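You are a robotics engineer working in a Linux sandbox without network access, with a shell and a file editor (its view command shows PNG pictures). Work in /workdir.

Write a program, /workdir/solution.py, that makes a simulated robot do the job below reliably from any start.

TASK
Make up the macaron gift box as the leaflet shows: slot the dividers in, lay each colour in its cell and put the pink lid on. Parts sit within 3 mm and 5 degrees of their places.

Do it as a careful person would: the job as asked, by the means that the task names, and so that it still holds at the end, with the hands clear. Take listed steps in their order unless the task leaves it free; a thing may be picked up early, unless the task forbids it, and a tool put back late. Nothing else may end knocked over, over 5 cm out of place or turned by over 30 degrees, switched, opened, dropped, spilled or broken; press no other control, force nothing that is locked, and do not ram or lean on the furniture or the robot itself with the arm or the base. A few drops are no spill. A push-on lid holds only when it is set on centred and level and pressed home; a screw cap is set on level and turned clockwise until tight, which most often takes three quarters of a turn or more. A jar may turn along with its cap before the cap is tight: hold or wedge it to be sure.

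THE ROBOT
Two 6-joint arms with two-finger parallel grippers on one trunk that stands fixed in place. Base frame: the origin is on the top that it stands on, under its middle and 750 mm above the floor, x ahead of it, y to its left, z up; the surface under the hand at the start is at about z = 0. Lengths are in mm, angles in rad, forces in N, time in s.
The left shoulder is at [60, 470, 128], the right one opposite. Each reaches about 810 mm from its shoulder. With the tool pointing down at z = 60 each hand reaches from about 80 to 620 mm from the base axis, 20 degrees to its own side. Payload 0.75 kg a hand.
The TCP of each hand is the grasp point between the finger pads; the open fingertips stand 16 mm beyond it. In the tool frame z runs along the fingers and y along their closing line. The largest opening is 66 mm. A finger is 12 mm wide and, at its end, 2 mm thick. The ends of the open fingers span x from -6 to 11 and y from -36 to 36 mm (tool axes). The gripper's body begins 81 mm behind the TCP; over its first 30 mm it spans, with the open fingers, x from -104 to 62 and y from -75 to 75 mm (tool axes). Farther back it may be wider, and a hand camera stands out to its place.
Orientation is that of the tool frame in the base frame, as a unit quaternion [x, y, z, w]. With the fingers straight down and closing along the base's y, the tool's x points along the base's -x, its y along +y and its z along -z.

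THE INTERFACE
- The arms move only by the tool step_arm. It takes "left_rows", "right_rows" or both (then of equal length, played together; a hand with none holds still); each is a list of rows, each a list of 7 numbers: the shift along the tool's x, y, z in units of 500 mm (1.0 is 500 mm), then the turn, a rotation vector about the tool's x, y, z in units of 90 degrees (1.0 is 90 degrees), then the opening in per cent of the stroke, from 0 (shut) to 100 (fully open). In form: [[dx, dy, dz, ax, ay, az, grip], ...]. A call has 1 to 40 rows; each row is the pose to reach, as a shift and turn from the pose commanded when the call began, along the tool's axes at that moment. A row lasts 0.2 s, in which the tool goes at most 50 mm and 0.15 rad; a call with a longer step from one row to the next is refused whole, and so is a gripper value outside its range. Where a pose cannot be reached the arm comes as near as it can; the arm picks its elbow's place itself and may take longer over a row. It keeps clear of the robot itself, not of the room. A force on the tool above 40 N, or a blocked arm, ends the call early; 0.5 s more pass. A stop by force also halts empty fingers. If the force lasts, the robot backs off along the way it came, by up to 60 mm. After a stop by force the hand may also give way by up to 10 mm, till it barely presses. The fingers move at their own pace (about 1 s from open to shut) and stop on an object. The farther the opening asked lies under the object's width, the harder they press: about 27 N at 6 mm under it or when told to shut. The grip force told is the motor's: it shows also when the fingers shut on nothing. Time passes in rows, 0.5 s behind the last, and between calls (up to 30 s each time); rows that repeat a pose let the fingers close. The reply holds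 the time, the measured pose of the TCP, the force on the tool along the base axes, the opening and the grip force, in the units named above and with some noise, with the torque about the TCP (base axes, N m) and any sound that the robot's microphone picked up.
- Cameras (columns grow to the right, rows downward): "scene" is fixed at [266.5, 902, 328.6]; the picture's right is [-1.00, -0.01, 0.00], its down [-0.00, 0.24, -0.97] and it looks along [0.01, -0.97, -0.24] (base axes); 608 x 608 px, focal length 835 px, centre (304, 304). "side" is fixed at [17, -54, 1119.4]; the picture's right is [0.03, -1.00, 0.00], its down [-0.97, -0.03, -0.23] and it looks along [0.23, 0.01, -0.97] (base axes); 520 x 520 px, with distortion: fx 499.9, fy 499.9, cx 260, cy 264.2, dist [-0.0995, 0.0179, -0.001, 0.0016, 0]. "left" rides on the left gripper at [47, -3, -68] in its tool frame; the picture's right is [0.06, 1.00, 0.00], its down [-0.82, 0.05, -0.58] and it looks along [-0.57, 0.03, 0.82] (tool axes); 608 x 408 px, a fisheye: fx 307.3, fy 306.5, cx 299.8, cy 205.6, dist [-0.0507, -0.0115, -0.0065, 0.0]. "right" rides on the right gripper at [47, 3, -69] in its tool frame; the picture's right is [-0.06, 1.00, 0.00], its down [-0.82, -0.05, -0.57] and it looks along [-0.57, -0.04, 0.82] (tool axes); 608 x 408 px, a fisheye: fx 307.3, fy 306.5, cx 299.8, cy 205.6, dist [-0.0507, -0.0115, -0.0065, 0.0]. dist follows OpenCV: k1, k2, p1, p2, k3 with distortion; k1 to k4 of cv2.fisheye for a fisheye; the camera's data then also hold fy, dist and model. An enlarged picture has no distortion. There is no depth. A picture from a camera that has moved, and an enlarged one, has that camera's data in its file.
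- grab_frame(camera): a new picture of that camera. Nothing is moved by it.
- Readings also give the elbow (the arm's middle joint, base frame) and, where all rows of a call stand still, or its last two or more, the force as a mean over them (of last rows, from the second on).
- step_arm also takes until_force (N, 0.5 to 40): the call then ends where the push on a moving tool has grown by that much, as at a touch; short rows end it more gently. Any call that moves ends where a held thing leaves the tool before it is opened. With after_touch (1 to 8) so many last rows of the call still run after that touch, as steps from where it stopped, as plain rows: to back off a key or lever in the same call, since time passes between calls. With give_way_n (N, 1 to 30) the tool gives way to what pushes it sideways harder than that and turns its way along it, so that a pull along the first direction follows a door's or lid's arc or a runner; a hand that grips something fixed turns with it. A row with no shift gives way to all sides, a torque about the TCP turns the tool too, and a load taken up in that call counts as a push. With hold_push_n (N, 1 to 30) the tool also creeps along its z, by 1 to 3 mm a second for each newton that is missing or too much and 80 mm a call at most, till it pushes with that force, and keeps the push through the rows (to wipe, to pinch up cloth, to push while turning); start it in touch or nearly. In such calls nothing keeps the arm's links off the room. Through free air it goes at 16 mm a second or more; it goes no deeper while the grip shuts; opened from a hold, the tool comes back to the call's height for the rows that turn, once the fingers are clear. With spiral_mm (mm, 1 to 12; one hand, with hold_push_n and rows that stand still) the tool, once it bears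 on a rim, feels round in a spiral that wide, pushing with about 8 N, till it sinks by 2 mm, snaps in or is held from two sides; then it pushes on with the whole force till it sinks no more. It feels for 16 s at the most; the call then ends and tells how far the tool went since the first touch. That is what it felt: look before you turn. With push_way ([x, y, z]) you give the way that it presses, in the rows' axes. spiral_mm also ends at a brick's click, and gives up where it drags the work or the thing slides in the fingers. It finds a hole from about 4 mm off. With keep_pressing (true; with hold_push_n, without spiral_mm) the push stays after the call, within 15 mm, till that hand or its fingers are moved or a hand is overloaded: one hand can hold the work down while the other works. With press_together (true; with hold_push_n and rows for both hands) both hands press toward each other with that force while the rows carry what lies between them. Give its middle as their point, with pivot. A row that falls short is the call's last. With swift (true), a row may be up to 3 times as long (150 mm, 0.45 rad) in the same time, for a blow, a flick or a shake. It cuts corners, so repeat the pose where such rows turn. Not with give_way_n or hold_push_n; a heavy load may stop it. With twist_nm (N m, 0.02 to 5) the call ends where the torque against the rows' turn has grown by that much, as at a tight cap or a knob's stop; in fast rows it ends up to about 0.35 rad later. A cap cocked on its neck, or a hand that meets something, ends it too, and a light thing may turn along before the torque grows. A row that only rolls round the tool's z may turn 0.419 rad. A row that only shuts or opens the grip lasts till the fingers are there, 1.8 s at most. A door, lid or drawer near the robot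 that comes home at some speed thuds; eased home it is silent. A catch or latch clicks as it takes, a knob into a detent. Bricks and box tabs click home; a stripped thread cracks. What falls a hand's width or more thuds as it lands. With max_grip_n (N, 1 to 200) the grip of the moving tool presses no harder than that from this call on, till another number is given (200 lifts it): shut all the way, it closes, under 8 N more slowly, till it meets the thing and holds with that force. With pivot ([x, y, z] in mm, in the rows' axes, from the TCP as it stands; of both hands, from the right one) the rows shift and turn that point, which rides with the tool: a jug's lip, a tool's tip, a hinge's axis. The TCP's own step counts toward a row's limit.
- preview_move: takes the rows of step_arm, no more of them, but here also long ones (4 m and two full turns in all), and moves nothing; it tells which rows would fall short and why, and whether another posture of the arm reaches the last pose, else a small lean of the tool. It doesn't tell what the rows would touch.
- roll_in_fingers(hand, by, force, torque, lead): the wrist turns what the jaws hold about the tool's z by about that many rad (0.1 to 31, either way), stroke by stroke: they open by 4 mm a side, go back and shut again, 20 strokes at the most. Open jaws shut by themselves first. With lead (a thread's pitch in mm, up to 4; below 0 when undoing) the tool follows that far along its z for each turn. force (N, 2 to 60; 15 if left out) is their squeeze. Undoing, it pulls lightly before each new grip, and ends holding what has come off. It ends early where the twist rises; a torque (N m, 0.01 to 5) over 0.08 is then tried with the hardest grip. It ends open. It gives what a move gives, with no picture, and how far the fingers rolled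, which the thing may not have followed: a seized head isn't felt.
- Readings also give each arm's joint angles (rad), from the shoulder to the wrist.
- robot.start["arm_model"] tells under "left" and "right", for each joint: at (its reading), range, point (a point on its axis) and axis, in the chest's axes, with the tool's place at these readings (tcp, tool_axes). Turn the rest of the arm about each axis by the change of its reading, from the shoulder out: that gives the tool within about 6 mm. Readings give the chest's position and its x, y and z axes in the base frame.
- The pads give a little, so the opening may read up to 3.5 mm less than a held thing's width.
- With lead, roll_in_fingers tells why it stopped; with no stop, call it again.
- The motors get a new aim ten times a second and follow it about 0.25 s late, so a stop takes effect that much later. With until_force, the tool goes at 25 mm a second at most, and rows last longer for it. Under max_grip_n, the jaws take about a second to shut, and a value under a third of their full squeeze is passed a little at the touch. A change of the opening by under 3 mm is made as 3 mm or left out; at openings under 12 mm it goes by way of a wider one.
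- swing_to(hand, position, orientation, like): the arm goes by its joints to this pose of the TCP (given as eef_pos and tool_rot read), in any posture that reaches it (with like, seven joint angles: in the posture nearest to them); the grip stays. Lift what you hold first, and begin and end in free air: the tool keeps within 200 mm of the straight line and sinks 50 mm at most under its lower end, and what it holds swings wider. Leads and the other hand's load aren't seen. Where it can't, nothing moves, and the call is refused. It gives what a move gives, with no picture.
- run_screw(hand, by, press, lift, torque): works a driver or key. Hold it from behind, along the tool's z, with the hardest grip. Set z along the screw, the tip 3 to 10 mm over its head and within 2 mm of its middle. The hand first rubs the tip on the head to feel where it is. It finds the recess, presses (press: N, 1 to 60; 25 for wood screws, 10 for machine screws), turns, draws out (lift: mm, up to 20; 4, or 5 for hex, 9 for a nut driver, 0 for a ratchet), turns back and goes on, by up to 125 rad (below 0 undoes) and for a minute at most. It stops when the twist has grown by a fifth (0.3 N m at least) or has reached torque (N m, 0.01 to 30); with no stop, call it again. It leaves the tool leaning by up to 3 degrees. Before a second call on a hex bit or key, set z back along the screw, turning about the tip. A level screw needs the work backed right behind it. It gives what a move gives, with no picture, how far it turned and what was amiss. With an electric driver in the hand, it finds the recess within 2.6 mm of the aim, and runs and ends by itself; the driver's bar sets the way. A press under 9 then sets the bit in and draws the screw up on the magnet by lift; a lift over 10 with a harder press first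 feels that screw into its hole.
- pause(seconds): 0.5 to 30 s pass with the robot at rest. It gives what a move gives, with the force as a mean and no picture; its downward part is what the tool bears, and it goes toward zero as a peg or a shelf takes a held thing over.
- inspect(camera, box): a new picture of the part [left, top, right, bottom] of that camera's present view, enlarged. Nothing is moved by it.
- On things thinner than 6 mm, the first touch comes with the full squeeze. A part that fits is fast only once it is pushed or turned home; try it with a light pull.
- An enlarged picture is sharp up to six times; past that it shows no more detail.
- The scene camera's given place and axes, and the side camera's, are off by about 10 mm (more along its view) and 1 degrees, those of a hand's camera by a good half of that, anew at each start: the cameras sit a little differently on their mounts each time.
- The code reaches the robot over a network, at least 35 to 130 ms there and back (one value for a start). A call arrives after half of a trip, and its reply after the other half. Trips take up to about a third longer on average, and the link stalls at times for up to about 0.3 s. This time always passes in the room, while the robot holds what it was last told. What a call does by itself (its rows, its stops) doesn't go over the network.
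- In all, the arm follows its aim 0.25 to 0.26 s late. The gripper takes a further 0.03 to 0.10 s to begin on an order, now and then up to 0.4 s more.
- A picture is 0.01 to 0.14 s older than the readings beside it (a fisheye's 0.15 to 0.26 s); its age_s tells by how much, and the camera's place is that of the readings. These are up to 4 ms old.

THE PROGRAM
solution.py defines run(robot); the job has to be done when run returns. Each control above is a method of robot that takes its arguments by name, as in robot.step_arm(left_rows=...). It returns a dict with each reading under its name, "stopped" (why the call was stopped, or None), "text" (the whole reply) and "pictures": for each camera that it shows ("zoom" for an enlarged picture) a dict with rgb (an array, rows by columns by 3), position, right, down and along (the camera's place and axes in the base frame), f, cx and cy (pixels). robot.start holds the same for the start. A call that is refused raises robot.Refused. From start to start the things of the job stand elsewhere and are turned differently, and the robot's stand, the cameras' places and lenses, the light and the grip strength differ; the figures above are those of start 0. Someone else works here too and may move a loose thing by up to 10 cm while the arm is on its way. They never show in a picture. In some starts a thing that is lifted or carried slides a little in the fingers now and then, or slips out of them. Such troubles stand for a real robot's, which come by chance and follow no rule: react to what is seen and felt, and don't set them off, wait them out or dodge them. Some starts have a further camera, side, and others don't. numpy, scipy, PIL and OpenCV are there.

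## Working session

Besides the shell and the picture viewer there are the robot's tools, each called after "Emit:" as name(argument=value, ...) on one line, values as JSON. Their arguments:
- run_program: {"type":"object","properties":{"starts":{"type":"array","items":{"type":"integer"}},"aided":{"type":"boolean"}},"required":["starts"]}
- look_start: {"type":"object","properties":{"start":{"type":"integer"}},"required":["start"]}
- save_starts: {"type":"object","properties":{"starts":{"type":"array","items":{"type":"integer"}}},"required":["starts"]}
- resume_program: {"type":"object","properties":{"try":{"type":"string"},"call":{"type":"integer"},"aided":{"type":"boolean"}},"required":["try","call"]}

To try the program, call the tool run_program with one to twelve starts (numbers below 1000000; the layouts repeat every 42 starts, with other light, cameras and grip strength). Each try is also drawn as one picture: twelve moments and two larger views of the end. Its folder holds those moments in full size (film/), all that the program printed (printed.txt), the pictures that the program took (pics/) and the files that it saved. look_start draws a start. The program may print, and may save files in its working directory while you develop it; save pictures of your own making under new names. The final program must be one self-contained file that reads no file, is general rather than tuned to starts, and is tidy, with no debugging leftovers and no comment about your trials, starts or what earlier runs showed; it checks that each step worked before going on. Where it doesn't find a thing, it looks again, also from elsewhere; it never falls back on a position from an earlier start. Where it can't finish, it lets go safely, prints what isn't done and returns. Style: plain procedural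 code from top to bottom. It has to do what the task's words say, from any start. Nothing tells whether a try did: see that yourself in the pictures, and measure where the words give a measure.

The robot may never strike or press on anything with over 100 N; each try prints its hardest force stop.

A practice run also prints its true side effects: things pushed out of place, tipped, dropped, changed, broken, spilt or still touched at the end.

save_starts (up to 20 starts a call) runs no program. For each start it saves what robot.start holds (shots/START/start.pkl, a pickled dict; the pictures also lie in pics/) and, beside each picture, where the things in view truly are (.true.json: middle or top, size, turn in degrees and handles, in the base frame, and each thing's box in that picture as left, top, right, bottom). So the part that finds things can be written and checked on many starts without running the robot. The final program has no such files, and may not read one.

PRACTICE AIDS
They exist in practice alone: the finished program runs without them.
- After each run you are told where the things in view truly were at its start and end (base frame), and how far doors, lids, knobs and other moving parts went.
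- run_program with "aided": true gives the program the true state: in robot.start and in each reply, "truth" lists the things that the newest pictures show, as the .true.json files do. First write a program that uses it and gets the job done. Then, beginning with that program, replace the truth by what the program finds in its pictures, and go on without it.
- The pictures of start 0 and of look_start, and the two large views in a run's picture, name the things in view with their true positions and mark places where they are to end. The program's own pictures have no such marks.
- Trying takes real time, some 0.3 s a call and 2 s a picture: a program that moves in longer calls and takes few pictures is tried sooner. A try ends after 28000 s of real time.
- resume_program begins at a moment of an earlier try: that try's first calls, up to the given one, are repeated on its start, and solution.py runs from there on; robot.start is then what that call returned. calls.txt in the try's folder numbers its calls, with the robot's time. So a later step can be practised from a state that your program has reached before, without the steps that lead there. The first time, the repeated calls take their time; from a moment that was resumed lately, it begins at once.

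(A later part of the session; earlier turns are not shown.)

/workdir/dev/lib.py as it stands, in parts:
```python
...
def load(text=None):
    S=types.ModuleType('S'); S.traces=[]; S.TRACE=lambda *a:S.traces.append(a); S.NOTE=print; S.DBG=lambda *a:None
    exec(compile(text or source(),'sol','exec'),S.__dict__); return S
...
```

Emit:
run_program(starts=[54,55,56,57,58,59,60,61,62,63,64,65])

```text
start 54: the program ran to its end; ended at 786 s after 452 calls; force stops 0; side effects: none; picture: runs/031_start54/film.png
truly, at the start (base frame, mm): gift box middle [386.0, 35.0, 13.0], turned -15.0 degrees; long divider middle [303.0, -187.0, 20.0], turned -93.0 degrees; short divider middle [207.0, -182.0, 20.0], turned -93.0 degrees; short divider middle [239.0, -184.0, 20.0], turned -93.0 degrees; short divider middle [271.0, -185.0, 20.0], turned -93.0 degrees; red macaron middle [375.0, 275.0, 17.0], turned -81.0 degrees; orange macaron middle [459.0, 214.0, 17.0], turned -44.0 degrees; blue macaron middle [292.0, 335.0, 17.0], turned -7.0 degrees; beige macaron middle [315.0, 191.0, 17.0], turned 30.0 degrees; blue macaron middle [387.0, 203.0, 17.0], turned -70.0 degrees; beige macaron middle [364.0, 347.0, 17.0], turned -33.0 degrees; red macaron middle [448.0, 286.0, 17.0], turned 4.0 degrees; orange macaron middle [303.0, 263.0, 17.0], turned 41.0 degrees; gift box lid middle [454.0, -247.0, 26.0], turned -78.0 degrees; divider rack middle [255.0, -184.0, 8.0], turned -93.0 degrees; square tray middle [375.0, 275.0, 6.0], turned -81.0 degrees
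truly, at the end (base frame, mm): gift box middle [211.0, -4.0, 13.0], turned -1.0 degrees; long divider middle [211.0, -4.0, 16.0], turned -1.0 degrees; short divider middle [161.0, -3.0, 16.0], turned -91.0 degrees; short divider middle [261.0, -4.0, 16.0], turned -91.0 degrees; short divider middle [211.0, -4.0, 16.0], turned -91.0 degrees; red macaron middle [136.0, -29.0, 17.0], turned -141.0 degrees; orange macaron middle [286.0, 21.0, 17.0], turned 151.0 degrees; blue macaron middle [236.0, -28.0, 17.0], turned -52.0 degrees; beige macaron middle [286.0, -29.0, 17.0], turned 15.0 degrees; blue macaron middle [136.0, 22.0, 17.0], turned -69.0 degrees; beige macaron middle [187.0, 21.0, 17.0], turned -93.0 degrees; red macaron middle [236.0, 21.0, 17.0], turned -71.0 degrees; orange macaron middle [185.0, -29.0, 17.0], turned -4.0 degrees; gift box lid middle [211.0, -4.0, 32.0], turned 180.0 degrees; black macaron middle [436.0, 358.0, 17.0], turned -81.0 degrees; square tray middle [375.0, 275.0, 6.0], turned -81.0 degrees
The gift box is made up.

start 55: the program ran to its end; ended at 760 s after 479 calls; force stops 0; side effects: none; picture: runs/031_start55/film.png
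truly, at the start (base frame, mm): gift box middle [368.0, 40.0, 13.0], turned -89.0 degrees; long divider middle [338.0, -281.0, 20.0], turned -102.0 degrees; short divider middle [244.0, -261.0, 20.0], turned -102.0 degrees; short divider middle [275.0, -267.0, 20.0], turned -102.0 degrees; short divider middle [307.0, -274.0, 20.0], turned -102.0 degrees; red macaron middle [369.0, 318.0, 17.0], turned -93.0 degrees; orange macaron middle [439.0, 242.0, 17.0], turned -56.0 degrees; blue macaron middle [300.0, 394.0, 17.0], turned -19.0 degrees; beige macaron middle [293.0, 248.0, 17.0], turned 18.0 degrees; blue macaron middle [366.0, 245.0, 17.0], turned -82.0 degrees; beige macaron middle [373.0, 391.0, 17.0], turned -45.0 degrees; red macaron middle [442.0, 314.0, 17.0], turned -8.0 degrees; orange macaron middle [296.0, 321.0, 17.0], turned 29.0 degrees; gift box lid middle [583.0, -325.0, 26.0], turned -114.0 degrees; square tray middle [369.0, 318.0, 6.0], turned -93.0 degrees; black macaron middle [446.0, 387.0, 17.0], turned -93.0 degrees
truly, at the end (base frame, mm): gift box middle [219.0, -10.0, 13.0], turned 179.0 degrees; long divider middle [219.0, -10.0, 16.0], turned -1.0 degrees; short divider middle [269.0, -11.0, 16.0], turned -91.0 degrees; short divider middle [169.0, -9.0, 16.0], turned -91.0 degrees; short divider middle [219.0, -10.0, 16.0], turned -91.0 degrees; red macaron middle [194.0, -35.0, 17.0], turned -137.0 degrees; orange macaron middle [144.0, -33.0, 17.0], turned -159.0 degrees; blue macaron middle [194.0, 16.0, 17.0], turned -79.0 degrees; beige macaron middle [244.0, -35.0, 17.0], turned -12.0 degrees; blue macaron middle [293.0, -36.0, 17.0], turned -82.0 degrees; beige macaron middle [143.0, 17.0, 17.0], turned -27.0 degrees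; red macaron middle [294.0, 14.0, 17.0], turned -47.0 degrees; orange macaron middle [244.0, 15.0, 17.0], turned 4.0 degrees; gift box lid middle [219.0, -10.0, 32.0], turned -1.0 degrees; square tray middle [369.0, 318.0, 6.0], turned -93.0 degrees; black macaron middle [446.0, 387.0, 17.0], turned -93.0 degrees
Trouble: the red macaron 2 is no longer where it was.
Trouble: the orange macaron 2 slipped out of the fingers.
The gift box is made up.

start 56: the program ran to its end; ended at 739 s after 479 calls; force stops 0; side effects: none; picture: runs/031_start56/film.png
truly, at the start (base frame, mm): gift box middle [261.0, -15.0, 13.0], turned 143.0 degrees; long divider middle [298.0, -289.0, 20.0], turned -69.0 degrees; short divider middle [208.0, -323.0, 20.0], turned -69.0 degrees; short divider middle [238.0, -312.0, 20.0], turned -69.0 degrees; short divider middle [268.0, -300.0, 20.0], turned -69.0 degrees; red macaron middle [340.0, 278.0, 17.0], turned -80.0 degrees; orange macaron middle [425.0, 219.0, 17.0], turned -43.0 degrees; blue macaron middle [255.0, 337.0, 17.0], turned -6.0 degrees; beige macaron middle [282.0, 193.0, 17.0], turned 31.0 degrees; blue macaron middle [353.0, 206.0, 17.0], turned -69.0 degrees; beige macaron middle [327.0, 350.0, 17.0], turned -32.0 degrees; red macaron middle [412.0, 291.0, 17.0], turned 5.0 degrees; orange macaron middle [268.0, 265.0, 17.0], turned 42.0 degrees; gift box lid middle [424.0, -307.0, 26.0], turned -89.0 degrees; leaflet middle [599.0, -15.0, 133.0], turned -91.0 degrees; square tray middle [340.0, 278.0, 6.0], turned -80.0 degrees
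truly, at the end (base frame, mm): gift box middle [218.0, -8.0, 13.0], turned 178.0 degrees; long divider middle [218.0, -8.0, 16.0], turned -2.0 degrees; short divider middle [168.0, -6.0, 16.0], turned -92.0 degrees; short divider middle [268.0, -10.0, 16.0], turned -92.0 degrees; short divider middle [218.0, -8.0, 16.0], turned -92.0 degrees; red macaron middle [142.0, -30.0, 17.0], turned 67.0 degrees; orange macaron middle [193.0, -32.0, 17.0], turned -29.0 degrees; blue macaron middle [242.0, -34.0, 17.0], turned -38.0 degrees; beige macaron middle [292.0, -35.0, 17.0], turned 19.0 degrees; blue macaron middle [144.0, 20.0, 17.0], turned -71.0 degrees; beige macaron middle [193.0, 19.0, 17.0], turned -79.0 degrees; red macaron middle [244.0, 16.0, 17.0], turned -43.0 degrees; orange macaron middle [292.0, 13.0, 17.0], turned 24.0 degrees; gift box lid middle [218.0, -8.0, 32.0], turned -2.0 degrees; black macaron middle [399.0, 363.0, 17.0], turned -80.0 degrees; divider rack middle [255.0, -305.0, 8.0], turned -70.0 degrees
Trouble: the red macaron 2 slipped out of the fingers.
The gift box is made up.

start 57: the program ran to its end; ended at 739 s after 474 calls; force stops 0; side effects: none; picture: runs/031_start57/film.png
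truly, at the start (base frame, mm): gift box middle [283.0, -2.0, 13.0], turned -70.0 degrees; long divider middle [266.0, -369.0, 20.0], turned -102.0 degrees; short divider middle [173.0, -349.0, 20.0], turned -102.0 degrees; short divider middle [204.0, -356.0, 20.0], turned -102.0 degrees; short divider middle [235.0, -362.0, 20.0], turned -102.0 degrees; red macaron middle [367.0, 262.0, 17.0], turned -95.0 degrees; orange macaron middle [433.0, 182.0, 17.0], turned -58.0 degrees; blue macaron middle [302.0, 342.0, 17.0], turned -21.0 degrees; beige macaron middle [288.0, 196.0, 17.0], turned 16.0 degrees; blue macaron middle [360.0, 189.0, 17.0], turned -84.0 degrees; beige macaron middle [374.0, 335.0, 17.0], turned -47.0 degrees; red macaron middle [440.0, 255.0, 17.0], turned -10.0 degrees; orange macaron middle [295.0, 269.0, 17.0], turned 27.0 degrees; gift box lid middle [484.0, -420.0, 26.0], turned -75.0 degrees; leaflet middle [613.0, -46.0, 133.0], turned -88.0 degrees; square tray middle [367.0, 262.0, 6.0], turned -95.0 degrees
truly, at the end (base frame, mm): gift box middle [221.0, -10.0, 13.0], turned -1.0 degrees; long divider middle [221.0, -10.0, 16.0], turned -1.0 degrees; short divider middle [171.0, -9.0, 16.0], turned 89.0 degrees; short divider middle [271.0, -10.0, 16.0], turned 89.0 degrees; short divider middle [221.0, -10.0, 16.0], turned -91.0 degrees; red macaron middle [145.0, -33.0, 17.0], turned -133.0 degrees; orange macaron middle [295.0, 14.0, 17.0], turned -28.0 degrees; blue macaron middle [145.0, 16.0, 17.0], turned -23.0 degrees; beige macaron middle [295.0, -36.0, 17.0], turned 0.0 degrees; blue macaron middle [246.0, -35.0, 17.0], turned -114.0 degrees; beige macaron middle [196.0, 16.0, 17.0], turned -91.0 degrees; red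 macaron middle [246.0, 16.0, 17.0], turned -101.0 degrees; orange macaron middle [196.0, -34.0, 17.0], turned -3.0 degrees; gift box lid middle [221.0, -10.0, 32.0], turned -1.0 degrees; divider rack middle [218.0, -359.0, 8.0], turned -103.0 degrees; black macaron middle [447.0, 328.0, 17.0], turned -95.0 degrees
The gift box is made up.

start 58: the program ran to its end; ended at 705 s after 445 calls; force stops 0; side effects: none; picture: runs/031_start58/film.png
truly, at the start (base frame, mm): gift box middle [238.0, -98.0, 13.0], turned -32.0 degrees; long divider middle [321.0, -321.0, 20.0], turned -107.0 degrees; short divider middle [229.0, -293.0, 20.0], turned -107.0 degrees; short divider middle [259.0, -303.0, 20.0], turned -107.0 degrees; short divider middle [290.0, -312.0, 20.0], turned -107.0 degrees; red macaron middle [239.0, 217.0, 17.0], turned -76.0 degrees; orange macaron middle [327.0, 163.0, 17.0], turned -39.0 degrees; blue macaron middle [151.0, 270.0, 17.0], turned -2.0 degrees; beige macaron middle [186.0, 128.0, 17.0], turned 35.0 degrees; blue macaron middle [257.0, 146.0, 17.0], turned -65.0 degrees; beige macaron middle [221.0, 287.0, 17.0], turned -28.0 degrees; red macaron middle [310.0, 234.0, 17.0], turned 9.0 degrees; orange macaron middle [168.0, 199.0, 17.0], turned 46.0 degrees; gift box lid middle [456.0, -250.0, 26.0], turned -81.0 degrees; square tray middle [239.0, 217.0, 6.0], turned -76.0 degrees; black macaron middle [292.0, 305.0, 17.0], turned -76.0 degrees
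truly, at the end (base frame, mm): gift box middle [237.0, -14.0, 13.0], turned 11.0 degrees; long divider middle [238.0, -14.0, 16.0], turned 11.0 degrees; short divider middle [188.0, -23.0, 16.0], turned -79.0 degrees; short divider middle [287.0, -4.0, 16.0], turned -79.0 degrees; short divider middle [237.0, -14.0, 16.0], turned -79.0 degrees; red macaron middle [169.0, -52.0, 17.0], turned -7.0 degrees; orange macaron middle [307.0, 24.0, 17.0], turned -58.0 degrees; blue macaron middle [267.0, -33.0, 17.0], turned -11.0 degrees; beige macaron middle [316.0, -25.0, 17.0], turned 45.0 degrees; blue macaron middle [159.0, -3.0, 17.0], turned -101.0 degrees; beige macaron middle [209.0, 6.0, 17.0], turned -48.0 degrees; red macaron middle [258.0, 15.0, 17.0], turned -12.0 degrees; orange macaron middle [218.0, -43.0, 17.0], turned 40.0 degrees; gift box lid middle [237.0, -14.0, 32.0], turned -169.0 degrees; black macaron middle [292.0, 305.0, 17.0], turned -76.0 degrees; divider rack middle [274.0, -307.0, 8.0], turned -107.0 degrees
Trouble: the red macaron 1 slipped out of the fingers.
The gift box is made up.

start 59: the program ran to its end; ended at 776 s after 471 calls; force stops 0; side effects: none; picture: runs/031_start59/film.png
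truly, at the start (base frame, mm): gift box middle [201.0, 6.0, 13.0], turned -34.0 degrees; long divider middle [225.0, -282.0, 20.0], turned -95.0 degrees; short divider middle [130.0, -273.0, 20.0], turned -95.0 degrees; short divider middle [161.0, -276.0, 20.0], turned -95.0 degrees; short divider middle [193.0, -279.0, 20.0], turned -95.0 degrees; red macaron middle [317.0, 314.0, 17.0], turned -107.0 degrees; orange macaron middle [365.0, 223.0, 17.0], turned -70.0 degrees; blue macaron middle [268.0, 405.0, 17.0], turned -33.0 degrees; beige macaron middle [225.0, 266.0, 17.0], turned 4.0 degrees; blue macaron middle [295.0, 244.0, 17.0], turned -96.0 degrees; beige macaron middle [338.0, 384.0, 17.0], turned -59.0 degrees; red macaron middle [386.0, 293.0, 17.0], turned -22.0 degrees; orange macaron middle [247.0, 336.0, 17.0], turned 15.0 degrees; gift box lid middle [365.0, -290.0, 26.0], turned 104.0 degrees; square tray middle [317.0, 314.0, 6.0], turned -107.0 degrees; black macaron middle [408.0, 363.0, 17.0], turned -107.0 degrees
truly, at the end (base frame, mm): gift box middle [213.0, -1.0, 13.0], turned 0.0 degrees; long divider middle [213.0, -1.0, 16.0], turned 0.0 degrees; short divider middle [163.0, -1.0, 16.0], turned -90.0 degrees; short divider middle [263.0, -1.0, 16.0], turned -90.0 degrees; short divider middle [213.0, -1.0, 16.0], turned -90.0 degrees; red macaron middle [138.0, -26.0, 17.0], turned -152.0 degrees; orange macaron middle [289.0, 24.0, 17.0], turned -86.0 degrees; blue macaron middle [238.0, -26.0, 17.0], turned -92.0 degrees; beige macaron middle [288.0, -26.0, 17.0], turned -11.0 degrees; blue macaron middle [138.0, 24.0, 17.0], turned -95.0 degrees; beige macaron middle [189.0, 24.0, 17.0], turned -119.0 degrees; red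 macaron middle [238.0, 24.0, 17.0], turned -67.0 degrees; orange macaron middle [189.0, -26.0, 17.0], turned -30.0 degrees; gift box lid middle [213.0, 0.0, 32.0], turned 180.0 degrees; black macaron middle [408.0, 363.0, 17.0], turned -107.0 degrees; square tray middle [317.0, 314.0, 6.0], turned -107.0 degrees
Trouble: the orange macaron 1 is no longer where it was.
The gift box is made up.

start 60: the program ran to its end; ended at 714 s after 455 calls; force stops 0; side effects: none; picture: runs/031_start60/film.png
truly, at the start (base frame, mm): gift box middle [210.0, -51.0, 13.0], turned 163.0 degrees; long divider middle [159.0, -241.0, 20.0], turned -65.0 degrees; short divider middle [73.0, -282.0, 20.0], turned -65.0 degrees; short divider middle [101.0, -268.0, 20.0], turned -65.0 degrees; short divider middle [130.0, -255.0, 20.0], turned -65.0 degrees; red macaron middle [343.0, 244.0, 17.0], turned -111.0 degrees; orange macaron middle [384.0, 149.0, 17.0], turned -74.0 degrees; blue macaron middle [301.0, 338.0, 17.0], turned -37.0 degrees; beige macaron middle [248.0, 202.0, 17.0], turned 0.0 degrees; blue macaron middle [316.0, 176.0, 17.0], turned -100.0 degrees; beige macaron middle [369.0, 311.0, 17.0], turned -63.0 degrees; red macaron middle [411.0, 217.0, 17.0], turned -26.0 degrees; orange macaron middle [275.0, 270.0, 17.0], turned 11.0 degrees; gift box lid middle [318.0, -336.0, 26.0], turned 88.0 degrees; square tray middle [343.0, 244.0, 6.0], turned -111.0 degrees; black macaron middle [437.0, 285.0, 17.0], turned -111.0 degrees
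truly, at the end (base frame, mm): gift box middle [215.0, -5.0, 13.0], turned 180.0 degrees; long divider middle [215.0, -5.0, 16.0], turned 0.0 degrees; short divider middle [166.0, -5.0, 16.0], turned -90.0 degrees; short divider middle [266.0, -5.0, 16.0], turned -90.0 degrees; short divider middle [216.0, -5.0, 16.0], turned -90.0 degrees; red macaron middle [241.0, 20.0, 17.0], turned -141.0 degrees; orange macaron middle [291.0, 20.0, 17.0], turned -90.0 degrees; blue macaron middle [240.0, -30.0, 17.0], turned -83.0 degrees; beige macaron middle [190.0, 21.0, 17.0], turned -17.0 degrees; blue macaron middle [141.0, 21.0, 17.0], turned -86.0 degrees; beige macaron middle [291.0, -30.0, 17.0], turned -109.0 degrees; red macaron middle [140.0, -29.0, 17.0], turned -26.0 degrees; orange macaron middle [191.0, -30.0, 17.0], turned -20.0 degrees; gift box lid middle [216.0, -6.0, 32.0], turned 180.0 degrees; black macaron middle [437.0, 285.0, 17.0], turned -111.0 degrees; square tray middle [343.0, 244.0, 6.0], turned -111.0 degrees
The gift box is made up.

start 61: the program ran to its end; ended at 698 s after 432 calls; force stops 0; side effects: none; picture: runs/031_start61/film.png
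truly, at the start (base frame, mm): gift box middle [327.0, -10.0, 13.0], turned -165.0 degrees; long divider middle [295.0, -232.0, 20.0], turned -63.0 degrees; short divider middle [210.0, -276.0, 20.0], turned -63.0 degrees; short divider middle [238.0, -261.0, 20.0], turned -63.0 degrees; short divider middle [267.0, -247.0, 20.0], turned -63.0 degrees; red macaron middle [207.0, 270.0, 17.0], turned -77.0 degrees; orange macaron middle [295.0, 214.0, 17.0], turned -40.0 degrees; blue macaron middle [120.0, 325.0, 17.0], turned -3.0 degrees; beige macaron middle [152.0, 182.0, 17.0], turned 34.0 degrees; blue macaron middle [223.0, 198.0, 17.0], turned -66.0 degrees; beige macaron middle [191.0, 341.0, 17.0], turned -29.0 degrees; red macaron middle [279.0, 286.0, 17.0], turned 8.0 degrees; orange macaron middle [136.0, 254.0, 17.0], turned 45.0 degrees; gift box lid middle [498.0, -289.0, 26.0], turned 2.0 degrees; leaflet middle [596.0, 39.0, 133.0], turned -88.0 degrees; divider rack middle [253.0, -254.0, 8.0], turned -63.0 degrees
truly, at the end (base frame, mm): gift box middle [218.0, 1.0, 13.0], turned 179.0 degrees; long divider middle [218.0, 1.0, 16.0], turned -1.0 degrees; short divider middle [168.0, 2.0, 16.0], turned -91.0 degrees; short divider middle [268.0, 0.0, 16.0], turned -91.0 degrees; short divider middle [218.0, 1.0, 16.0], turned -91.0 degrees; red macaron middle [243.0, 25.0, 17.0], turned -93.0 degrees; orange macaron middle [294.0, 25.0, 17.0], turned -56.0 degrees; blue macaron middle [243.0, -25.0, 17.0], turned -3.0 degrees; beige macaron middle [194.0, 27.0, 17.0], turned 32.0 degrees; blue macaron middle [144.0, 28.0, 17.0], turned -47.0 degrees; beige macaron middle [292.0, -26.0, 17.0], turned -46.0 degrees; red macaron middle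 [143.0, -23.0, 17.0], turned -39.0 degrees; orange macaron middle [194.0, -24.0, 17.0], turned 44.0 degrees; gift box lid middle [218.0, 0.0, 32.0], turned 179.0 degrees; black macaron middle [263.0, 357.0, 17.0], turned -77.0 degrees; divider rack middle [253.0, -254.0, 8.0], turned -64.0 degrees
The gift box is made up.

start 62: the program ran to its end; ended at 798 s after 491 calls; force stops 0; side effects: none; picture: runs/031_start62/film.png
truly, at the start (base frame, mm): gift box middle [284.0, -54.0, 13.0], turned -169.0 degrees; long divider middle [255.0, -305.0, 20.0], turned -93.0 degrees; short divider middle [159.0, -299.0, 20.0], turned -93.0 degrees; short divider middle [191.0, -301.0, 20.0], turned -93.0 degrees; short divider middle [223.0, -303.0, 20.0], turned -93.0 degrees; red macaron middle [243.0, 262.0, 17.0], turned -102.0 degrees; orange macaron middle [299.0, 175.0, 17.0], turned -65.0 degrees; blue macaron middle [187.0, 349.0, 17.0], turned -28.0 degrees; beige macaron middle [156.0, 206.0, 17.0], turned 9.0 degrees; blue macaron middle [228.0, 191.0, 17.0], turned -91.0 degrees; beige macaron middle [259.0, 333.0, 17.0], turned -54.0 degrees; red macaron middle [314.0, 246.0, 17.0], turned -17.0 degrees; orange macaron middle [172.0, 278.0, 17.0], turned 20.0 degrees; gift box lid middle [438.0, -308.0, 26.0], turned -82.0 degrees; black macaron middle [330.0, 318.0, 17.0], turned -102.0 degrees; square tray middle [243.0, 262.0, 6.0], turned -102.0 degrees
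truly, at the end (base frame, mm): gift box middle [223.0, -4.0, 13.0], turned 180.0 degrees; long divider middle [223.0, -4.0, 16.0], turned 0.0 degrees; short divider middle [173.0, -4.0, 16.0], turned -90.0 degrees; short divider middle [273.0, -4.0, 16.0], turned -91.0 degrees; short divider middle [223.0, -4.0, 16.0], turned -91.0 degrees; red macaron middle [149.0, -28.0, 17.0], turned -117.0 degrees; orange macaron middle [299.0, 20.0, 17.0], turned -81.0 degrees; blue macaron middle [148.0, 22.0, 17.0], turned 31.0 degrees; beige macaron middle [199.0, 22.0, 17.0], turned 8.0 degrees; blue macaron middle [248.0, -30.0, 17.0], turned -107.0 degrees; beige macaron middle [298.0, -29.0, 17.0], turned -86.0 degrees; red macaron middle [249.0, 22.0, 17.0], turned -47.0 degrees; orange macaron middle [199.0, -29.0, 17.0], turned 4.0 degrees; gift box lid middle [224.0, -4.0, 32.0], turned 180.0 degrees; black macaron middle [330.0, 318.0, 17.0], turned -102.0 degrees; divider rack middle [208.0, -302.0, 8.0], turned -93.0 degrees
Trouble: the lid is no longer where it was.
The gift box is made up.

start 63: the program ran to its end; ended at 718 s after 447 calls; force stops 0; side effects: none; picture: runs/031_start63/film.png
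truly, at the start (base frame, mm): gift box middle [320.0, -66.0, 13.0], turned -115.0 degrees; long divider middle [317.0, -327.0, 20.0], turned -75.0 degrees; short divider middle [224.0, -353.0, 20.0], turned -75.0 degrees; short divider middle [255.0, -344.0, 20.0], turned -75.0 degrees; short divider middle [286.0, -336.0, 20.0], turned -75.0 degrees; red macaron middle [374.0, 283.0, 17.0], turned -116.0 degrees; orange macaron middle [409.0, 185.0, 17.0], turned -79.0 degrees; blue macaron middle [340.0, 380.0, 17.0], turned -42.0 degrees; beige macaron middle [277.0, 248.0, 17.0], turned -5.0 degrees; blue macaron middle [343.0, 217.0, 17.0], turned -105.0 degrees; beige macaron middle [406.0, 348.0, 17.0], turned -68.0 degrees; red macaron middle [440.0, 251.0, 17.0], turned -31.0 degrees; orange macaron middle [309.0, 314.0, 17.0], turned 6.0 degrees; gift box lid middle [555.0, -395.0, 26.0], turned -38.0 degrees; square tray middle [374.0, 283.0, 6.0], turned -116.0 degrees; divider rack middle [271.0, -340.0, 8.0], turned -75.0 degrees
truly, at the end (base frame, mm): gift box middle [216.0, -5.0, 13.0], turned 179.0 degrees; long divider middle [216.0, -5.0, 16.0], turned -1.0 degrees; short divider middle [166.0, -4.0, 16.0], turned -91.0 degrees; short divider middle [266.0, -5.0, 16.0], turned -91.0 degrees; short divider middle [216.0, -5.0, 16.0], turned -91.0 degrees; red macaron middle [141.0, -29.0, 17.0], turned -176.0 degrees; orange macaron middle [291.0, 19.0, 17.0], turned -110.0 degrees; blue macaron middle [241.0, -30.0, 17.0], turned -102.0 degrees; beige macaron middle [192.0, 21.0, 17.0], turned -35.0 degrees; blue macaron middle [141.0, 21.0, 17.0], turned -105.0 degrees; beige macaron middle [291.0, -31.0, 17.0], turned -113.0 degrees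; red macaron middle [242.0, 20.0, 17.0], turned -76.0 degrees; orange macaron middle [192.0, -29.0, 17.0], turned -40.0 degrees; gift box lid middle [216.0, -5.0, 32.0], turned 179.0 degrees; divider rack middle [274.0, -339.0, 8.0], turned -75.0 degrees; square tray middle [374.0, 283.0, 6.0], turned -116.0 degrees
The gift box is made up.

start 64: the program ran to its end; ended at 712 s after 447 calls; force stops 0; side effects: none; picture: runs/031_start64/film.png
truly, at the start (base frame, mm): gift box middle [350.0, 0.0, 13.0], turned -33.0 degrees; long divider middle [180.0, -214.0, 20.0], turned -82.0 degrees; short divider middle [85.0, -227.0, 20.0], turned -82.0 degrees; short divider middle [116.0, -222.0, 20.0], turned -82.0 degrees; short divider middle [148.0, -218.0, 20.0], turned -82.0 degrees; red macaron middle [345.0, 269.0, 17.0], turned -83.0 degrees; orange macaron middle [426.0, 206.0, 17.0], turned -46.0 degrees; blue macaron middle [263.0, 333.0, 17.0], turned -9.0 degrees; beige macaron middle [281.0, 188.0, 17.0], turned 28.0 degrees; blue macaron middle [354.0, 197.0, 17.0], turned -72.0 degrees; beige macaron middle [336.0, 342.0, 17.0], turned -35.0 degrees; red macaron middle [417.0, 278.0, 17.0], turned 2.0 degrees; orange macaron middle [272.0, 260.0, 17.0], turned 39.0 degrees; gift box lid middle [336.0, -320.0, 26.0], turned -87.0 degrees; square tray middle [345.0, 269.0, 6.0], turned -83.0 degrees; black macaron middle [408.0, 351.0, 17.0], turned -83.0 degrees
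truly, at the end (base frame, mm): gift box middle [217.0, -5.0, 13.0], turned 1.0 degrees; long divider middle [217.0, -5.0, 16.0], turned 1.0 degrees; short divider middle [167.0, -5.0, 16.0], turned -89.0 degrees; short divider middle [267.0, -4.0, 16.0], turned -89.0 degrees; short divider middle [217.0, -5.0, 16.0], turned -89.0 degrees; red macaron middle [143.0, -29.0, 17.0], turned -142.0 degrees; orange macaron middle [293.0, 21.0, 17.0], turned -75.0 degrees; blue macaron middle [242.0, -30.0, 17.0], turned -54.0 degrees; beige macaron middle [292.0, -29.0, 17.0], turned 13.0 degrees; blue macaron middle [140.0, 19.0, 17.0], turned -71.0 degrees; beige macaron middle [191.0, 20.0, 17.0], turned -94.0 degrees; red macaron middle [242.0, 20.0, 17.0], turned -43.0 degrees; orange macaron middle [193.0, -30.0, 17.0], turned 9.0 degrees; gift box lid middle [218.0, -5.0, 32.0], turned 1.0 degrees; black macaron middle [408.0, 351.0, 17.0], turned -83.0 degrees; square tray middle [345.0, 269.0, 6.0], turned -83.0 degrees
The gift box is made up.

start 65: the program ran to its end; ended at 716 s after 451 calls; force stops 0; side effects: none; picture: runs/031_start65/film.png
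truly, at the start (base frame, mm): gift box middle [279.0, -40.0, 13.0], turned -98.0 degrees; long divider middle [231.0, -304.0, 20.0], turned -119.0 degrees; short divider middle [147.0, -257.0, 20.0], turned -119.0 degrees; short divider middle [175.0, -273.0, 20.0], turned -119.0 degrees; short divider middle [203.0, -288.0, 20.0], turned -119.0 degrees; red macaron middle [237.0, 251.0, 17.0], turned -79.0 degrees; orange macaron middle [323.0, 194.0, 17.0], turned -42.0 degrees; blue macaron middle [151.0, 308.0, 17.0], turned -5.0 degrees; beige macaron middle [180.0, 165.0, 17.0], turned 32.0 degrees; blue macaron middle [251.0, 179.0, 17.0], turned -68.0 degrees; beige macaron middle [222.0, 322.0, 17.0], turned -31.0 degrees; red macaron middle [308.0, 265.0, 17.0], turned 6.0 degrees; orange macaron middle [165.0, 236.0, 17.0], turned 43.0 degrees; gift box lid middle [390.0, -310.0, 26.0], turned -84.0 degrees; black macaron middle [294.0, 337.0, 17.0], turned -79.0 degrees; square tray middle [237.0, 251.0, 6.0], turned -79.0 degrees
truly, at the end (base frame, mm): gift box middle [219.0, 0.0, 13.0], turned -179.0 degrees; long divider middle [219.0, 0.0, 16.0], turned 1.0 degrees; short divider middle [169.0, -1.0, 16.0], turned -89.0 degrees; short divider middle [269.0, 1.0, 16.0], turned -89.0 degrees; short divider middle [219.0, 0.0, 16.0], turned -89.0 degrees; red macaron middle [243.0, 26.0, 17.0], turned -93.0 degrees; orange macaron middle [294.0, 26.0, 17.0], turned -56.0 degrees; blue macaron middle [244.0, -24.0, 17.0], turned -20.0 degrees; beige macaron middle [193.0, 25.0, 17.0], turned 18.0 degrees; blue macaron middle [143.0, 24.0, 17.0], turned -52.0 degrees; beige macaron middle [295.0, -23.0, 17.0], turned -61.0 degrees; red macaron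 middle [144.0, -26.0, 17.0], turned -38.0 degrees; orange macaron middle [195.0, -26.0, 17.0], turned 29.0 degrees; gift box lid middle [219.0, 0.0, 32.0], turned 1.0 degrees; black macaron middle [294.0, 337.0, 17.0], turned -79.0 degrees; divider rack middle [189.0, -280.0, 8.0], turned -119.0 degrees
The gift box is made up.
```

```bash
cd /workdir; ls runs/031_start54 runs/031_start54/film | head -40; cat runs/031_start54/printed.txt | head; ls dev
```

```text
runs/031_start54:
calls.txt
film
film.png
log.pkl
notes.txt
pics
printed.txt
solution.py

runs/031_start54/film:
00_0s.png
01_33s.png
02_75s.png
03_108s.png
04_155s.png
05_198s.png
06_267s.png
07_334s.png
08_412s.png
09_514s.png
10_638s.png
11_786s.png
The gift box is made up.
base0.py
build.sh
calib.py
errs.py
hook.py
kin.py
lib.py
plot.py
rec.sh
show.py
truth.py
v1.py
```

View /workdir/runs/031_start55/film.png

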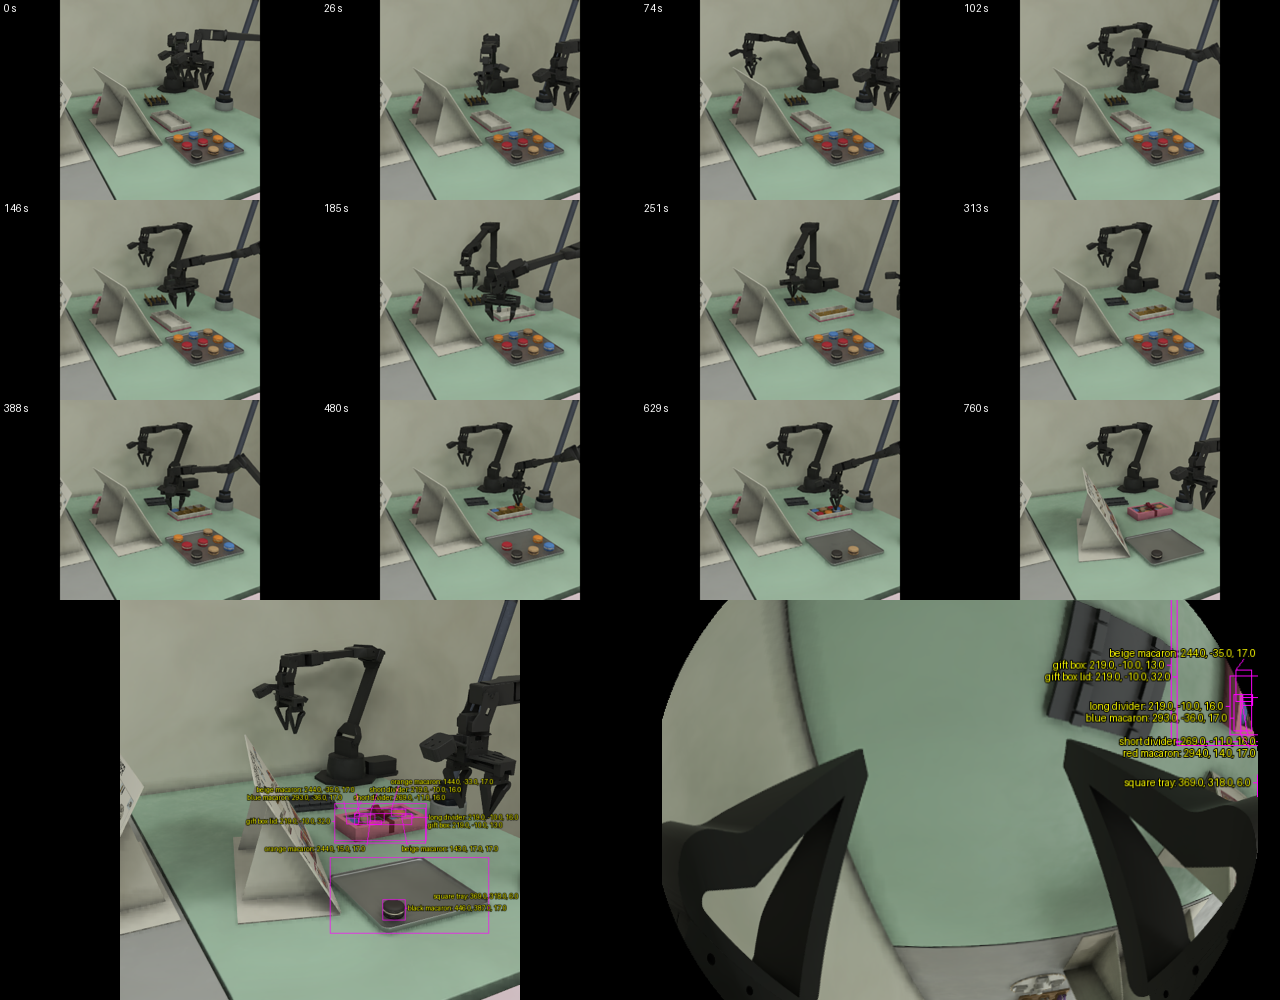

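```bash
cd /workdir; python3 - <<'E'
import cv2,glob,numpy as np
rows=[]
for s in range(54,66):
    f=sorted(glob.glob(f'runs/031_start{s}/film/*.png'))
    a,b=cv2.imread(f[0]),cv2.imread(f[-1])
    im=np.hstack([cv2.resize(x[150:500,0:400],(240,210)) for x in (a,b)]); cv2.putText(im,str(s),(4,16),0,.6,(0,0,255),2); rows.append(im)
cv2.imwrite('tmp/a.png',np.vstack([np.hstack(rows[i:i+3]) for i in range(0,12,3)]))
E
tail -32 runs/031_start55/notes.txt | cut -c1-150
```

```text
[434] refine left blue macaron 2 0.83 [-0.14  0.03  0.18 -0.   -0.    0.  ]
[434] lies (25, -25) [0.08 0.11 0.29]
[436] refine left box 1.0 [ 0.36 -0.06 -0.64  0.03 -0.55  0.13]
[436] refine left beige macaron 2 0.76 [-0.05 -0.06  0.11 -0.   -0.    0.  ]
[436] lies (75, -25) [ 0.61 -0.6   0.29]
[452] take lid 18.0 [ 0.55 -0.47 -1.05]
[455] watch box 0.98 [ 0.88 -2.14  1.79 -0.22 -0.62  0.15]
[455] refine left lid 0.71 [ 0.96  0.98  1.73  0.1   0.52 -0.12]
[455] lid [ 1.23 44.19]
[462] watch box 0.91 [ 0.02 -0.09  0.2   0.01  0.02 -0.04]
[462] refine left lid 0.78 [-0.24 -0.11 -0.17 -0.06 -0.01  0.08]
[462] lid [ 0.75 29.27]
[463] carry [-0.95 -0.13  0.09  0.11  0.19  0.06] 18.0
[464] watch box 0.99 [-0.42  0.52  0.39  0.    0.04 -0.05]
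[464] refine left lid 0.81 [ 0.53 -0.58 -0.45  0.01 -0.08  0.02]
[464] lid [ 0.85 11.95]
[465] carry [ 0.05 -0.37  2.13  0.05  0.01 -0.04] 18.0
[466] watch box 0.99 [-0.01 -0.13  0.01 -0.01  0.01 -0.03]
[466] refine left lid 0.68 [-0.44  0.79  0.19 -0.09  0.01 -0.07]
[466] lid [0.63 0.42]
[467] carry [-0.69  0.79 10.25  0.27  0.2   0.05] 18.0
[468] watch box 0.92 [-0.03  0.08  0.01  0.04  0.01 -0.03]
[468] refine left lid 0.68 [ 0.23 -0.29  0.05 -0.34 -0.2  -0.12]
[468] lid [0.64 0.37]
[469] carry [-0.36  0.8   0.41  0.17 -0.07  0.17] 18.0
[470] watch box 0.77 [ 0.09 -0.07  0.02  0.   -0.01  0.02]
[470] refine left lid 0.72 [-0.13  0.03  0.08 -0.1   0.07 -0.14]
[470] lid [0.89 0.57]
[475] watch box 0.58 [ 0.1  -0.07  0.06 -0.03 -0.02  0.04]
[475] refine left lid 0.67 [-0.03 -0.07 -0.16 -0.13  0.01  0.03]
[475] lid [0.86 0.41]
[479] cpu 92
```

View /workdir/tmp/a.png

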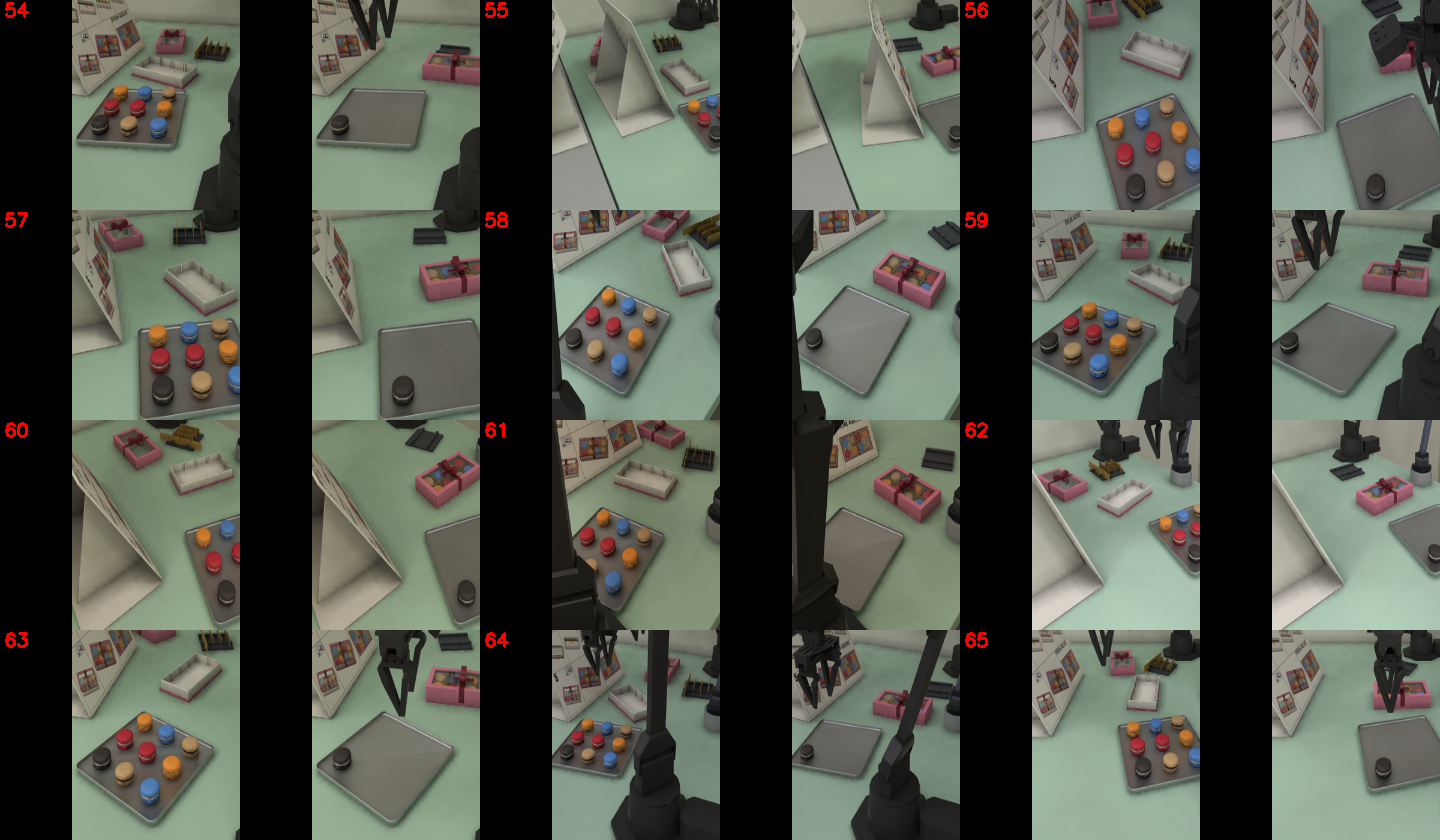

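```bash
cd /workdir; python3 - <<'E'
import sys; sys.path.insert(0,'/workdir/dev'); from show import *
L=log('031_start55')
ims=[]
for k in range(436,len(L['calls'])):
    n,kw,r,th=L['calls'][k]
    if n=='step_arm':
        h='left' if 'left_rows' in kw else 'right'
        if k<460: print(k,h,len(kw[h+'_rows']),np.round(r[h+'_eef_pos']),np.round(r[h+'_force']),r['clock'], round(np.degrees(np.arctan2(th[h][0][1,0],th[h][0][0,0]))), [l for l in r['text'].split('\n') if 'sound' in l or 'hear' in l])
    elif len(ims)<4:
        print(k,n,kw); ims.append(cv2.resize(list(r['pictures'].values())[0]['rgb'][...,::-1],(608,408)))
cv2.imwrite('tmp/a.png',np.vstack([np.hstack(ims[:2]),np.hstack(ims[2:4])]))
E
python3 - <<'E'
import json,glob
for s in range(42):
    f=glob.glob(f'/workdir/shots/{s}/pics/*.true.json')
    d={}
    for x in f:
        j=json.load(open(x)); j=j if isinstance(j,list) else j.get('things',j)
        for t in j:
            if 'leaf' in t['name'] or 'lid' in t['name']: d[t['name']]={k:v for k,v in t.items() if k in('middle','size','turn','turned','turn_deg')}
    if d: print(s,d)
E
```

```text
436 left 2 [139.  12. 119.] [ 1.  1. -2.] 694.8 -135 []
437 left 23 [ -3. 235. 118.] [-1. -3.  1.] 700.2 -135 []
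438 left 2 [ -3. 235. 108.] [ 1. -0.  1.] 701.2 131 []
439 right 18 [ 586. -327.  104.] [-6. -2. -0.] 705.6 -180 []
440 grab_frame {'camera': 'right'}
441 right 3 [ 585. -328.   70.] [ 1. -0.  2.] 707.1 156 []
442 grab_frame {'camera': 'right'}
443 right 5 [ 587. -327.   50.] [0. 0. 1.] 709.0 156 []
444 right 2 [ 586. -328.   48.] [ 4.  1. -1.] 710.0 156 []
445 right 2 [ 588. -327.   48.] [ 3.  0. -1.] 710.9 156 []
446 right 2 [ 588. -327.   48.] [ 1. -0. -1.] 711.9 156 []
447 right 2 [ 587. -328.   48.] [-1. -1. -0.] 712.9 156 []
448 right 2 [ 587. -327.   49.] [-1. -1.  0.] 713.9 156 []
449 right 2 [ 587. -327.   49.] [ 1.  0. -1.] 714.9 156 []
450 right 3 [ 587. -327.   49.] [ 0. -1. -0.] 716.4 156 []
451 right 1 [ 587. -327.   49.] [1. 0. 0.] 717.2 156 []
452 right 8 [ 588. -327.   99.] [ 2.  1. -2.] 719.5 156 []
453 right 27 [223. -12.  97.] [-2. -5. -1.] 725.8 157 []
454 inspect {'camera': 'left', 'box': [184, 210, 377, 403]}
455 right 3 [222. -14.  82.] [0. 0. 1.] 727.7 -90 []
456 right 2 [223. -13.  83.] [-2. -4. -1.] 728.6 -90 []
457 right 2 [223. -13.  83.] [-0. -4. -2.] 729.6 -90 []
458 right 2 [223. -13.  83.] [-1. -3. -1.] 730.6 -90 []
459 right 2 [223. -13.  83.] [-1. -4. -0.] 731.6 -90 []
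461 inspect {'camera': 'left', 'box': [184, 212, 376, 405]}
0 {'gift box lid': {'size': [212.0, 112.0, 53.0]}}
1 {'gift box lid': {'size': [212.0, 112.0, 53.0]}}
2 {'gift box lid': {'size': [212.0, 112.0, 53.0]}}
3 {'gift box lid': {'size': [212.0, 112.0, 53.0]}}
4 {'gift box lid': {'size': [212.0, 112.0, 53.0]}}
5 {'gift box lid': {'size': [212.0, 112.0, 53.0]}}
6 {'gift box lid': {'size': [212.0, 112.0, 53.0]}}
7 {'gift box lid': {'size': [212.0, 112.0, 53.0]}}
8 {'gift box lid': {'size': [212.0, 112.0, 53.0]}}
9 {'gift box lid': {'size': [212.0, 112.0, 53.0]}}
10 {'gift box lid': {'size': [212.0, 112.0, 53.0]}}
11 {'gift box lid': {'size': [212.0, 112.0, 53.0]}}
12 {'gift box lid': {'size': [212.0, 112.0, 53.0]}}
13 {'gift box lid': {'size': [212.0, 112.0, 53.0]}}
14 {'gift box lid': {'size': [212.0, 112.0, 53.0]}}
15 {'gift box lid': {'size': [212.0, 112.0, 53.0]}}
16 {'gift box lid': {'size': [212.0, 112.0, 53.0]}}
17 {'gift box lid': {'size': [212.0, 112.0, 53.0]}}
18 {'gift box lid': {'size': [212.0, 112.0, 53.0]}}
19 {'gift box lid': {'size': [212.0, 112.0, 53.0]}}
20 {'gift box lid': {'size': [212.0, 112.0, 53.0]}}
21 {'gift box lid': {'size': [212.0, 112.0, 53.0]}}
22 {'gift box lid': {'size': [212.0, 112.0, 53.0]}}
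23 {'gift box lid': {'size': [212.0, 112.0, 53.0]}}
24 {'gift box lid': {'size': [212.0, 112.0, 53.0]}}
25 {'gift box lid': {'size': [212.0, 112.0, 53.0]}}
26 {'gift box lid': {'size': [212.0, 112.0, 53.0]}}
27 {'gift box lid': {'size': [212.0, 112.0, 53.0]}, 'leaflet': {'size': [420.0, 193.0, 265.0]}}
28 {'gift box lid': {'size': [212.0, 112.0, 53.0]}}
29 {'gift box lid': {'size': [212.0, 112.0, 53.0]}}
30 {'gift box lid': {'size': [212.0, 112.0, 53.0]}}
31 {'gift box lid': {'size': [212.0, 112.0, 53.0]}}
```

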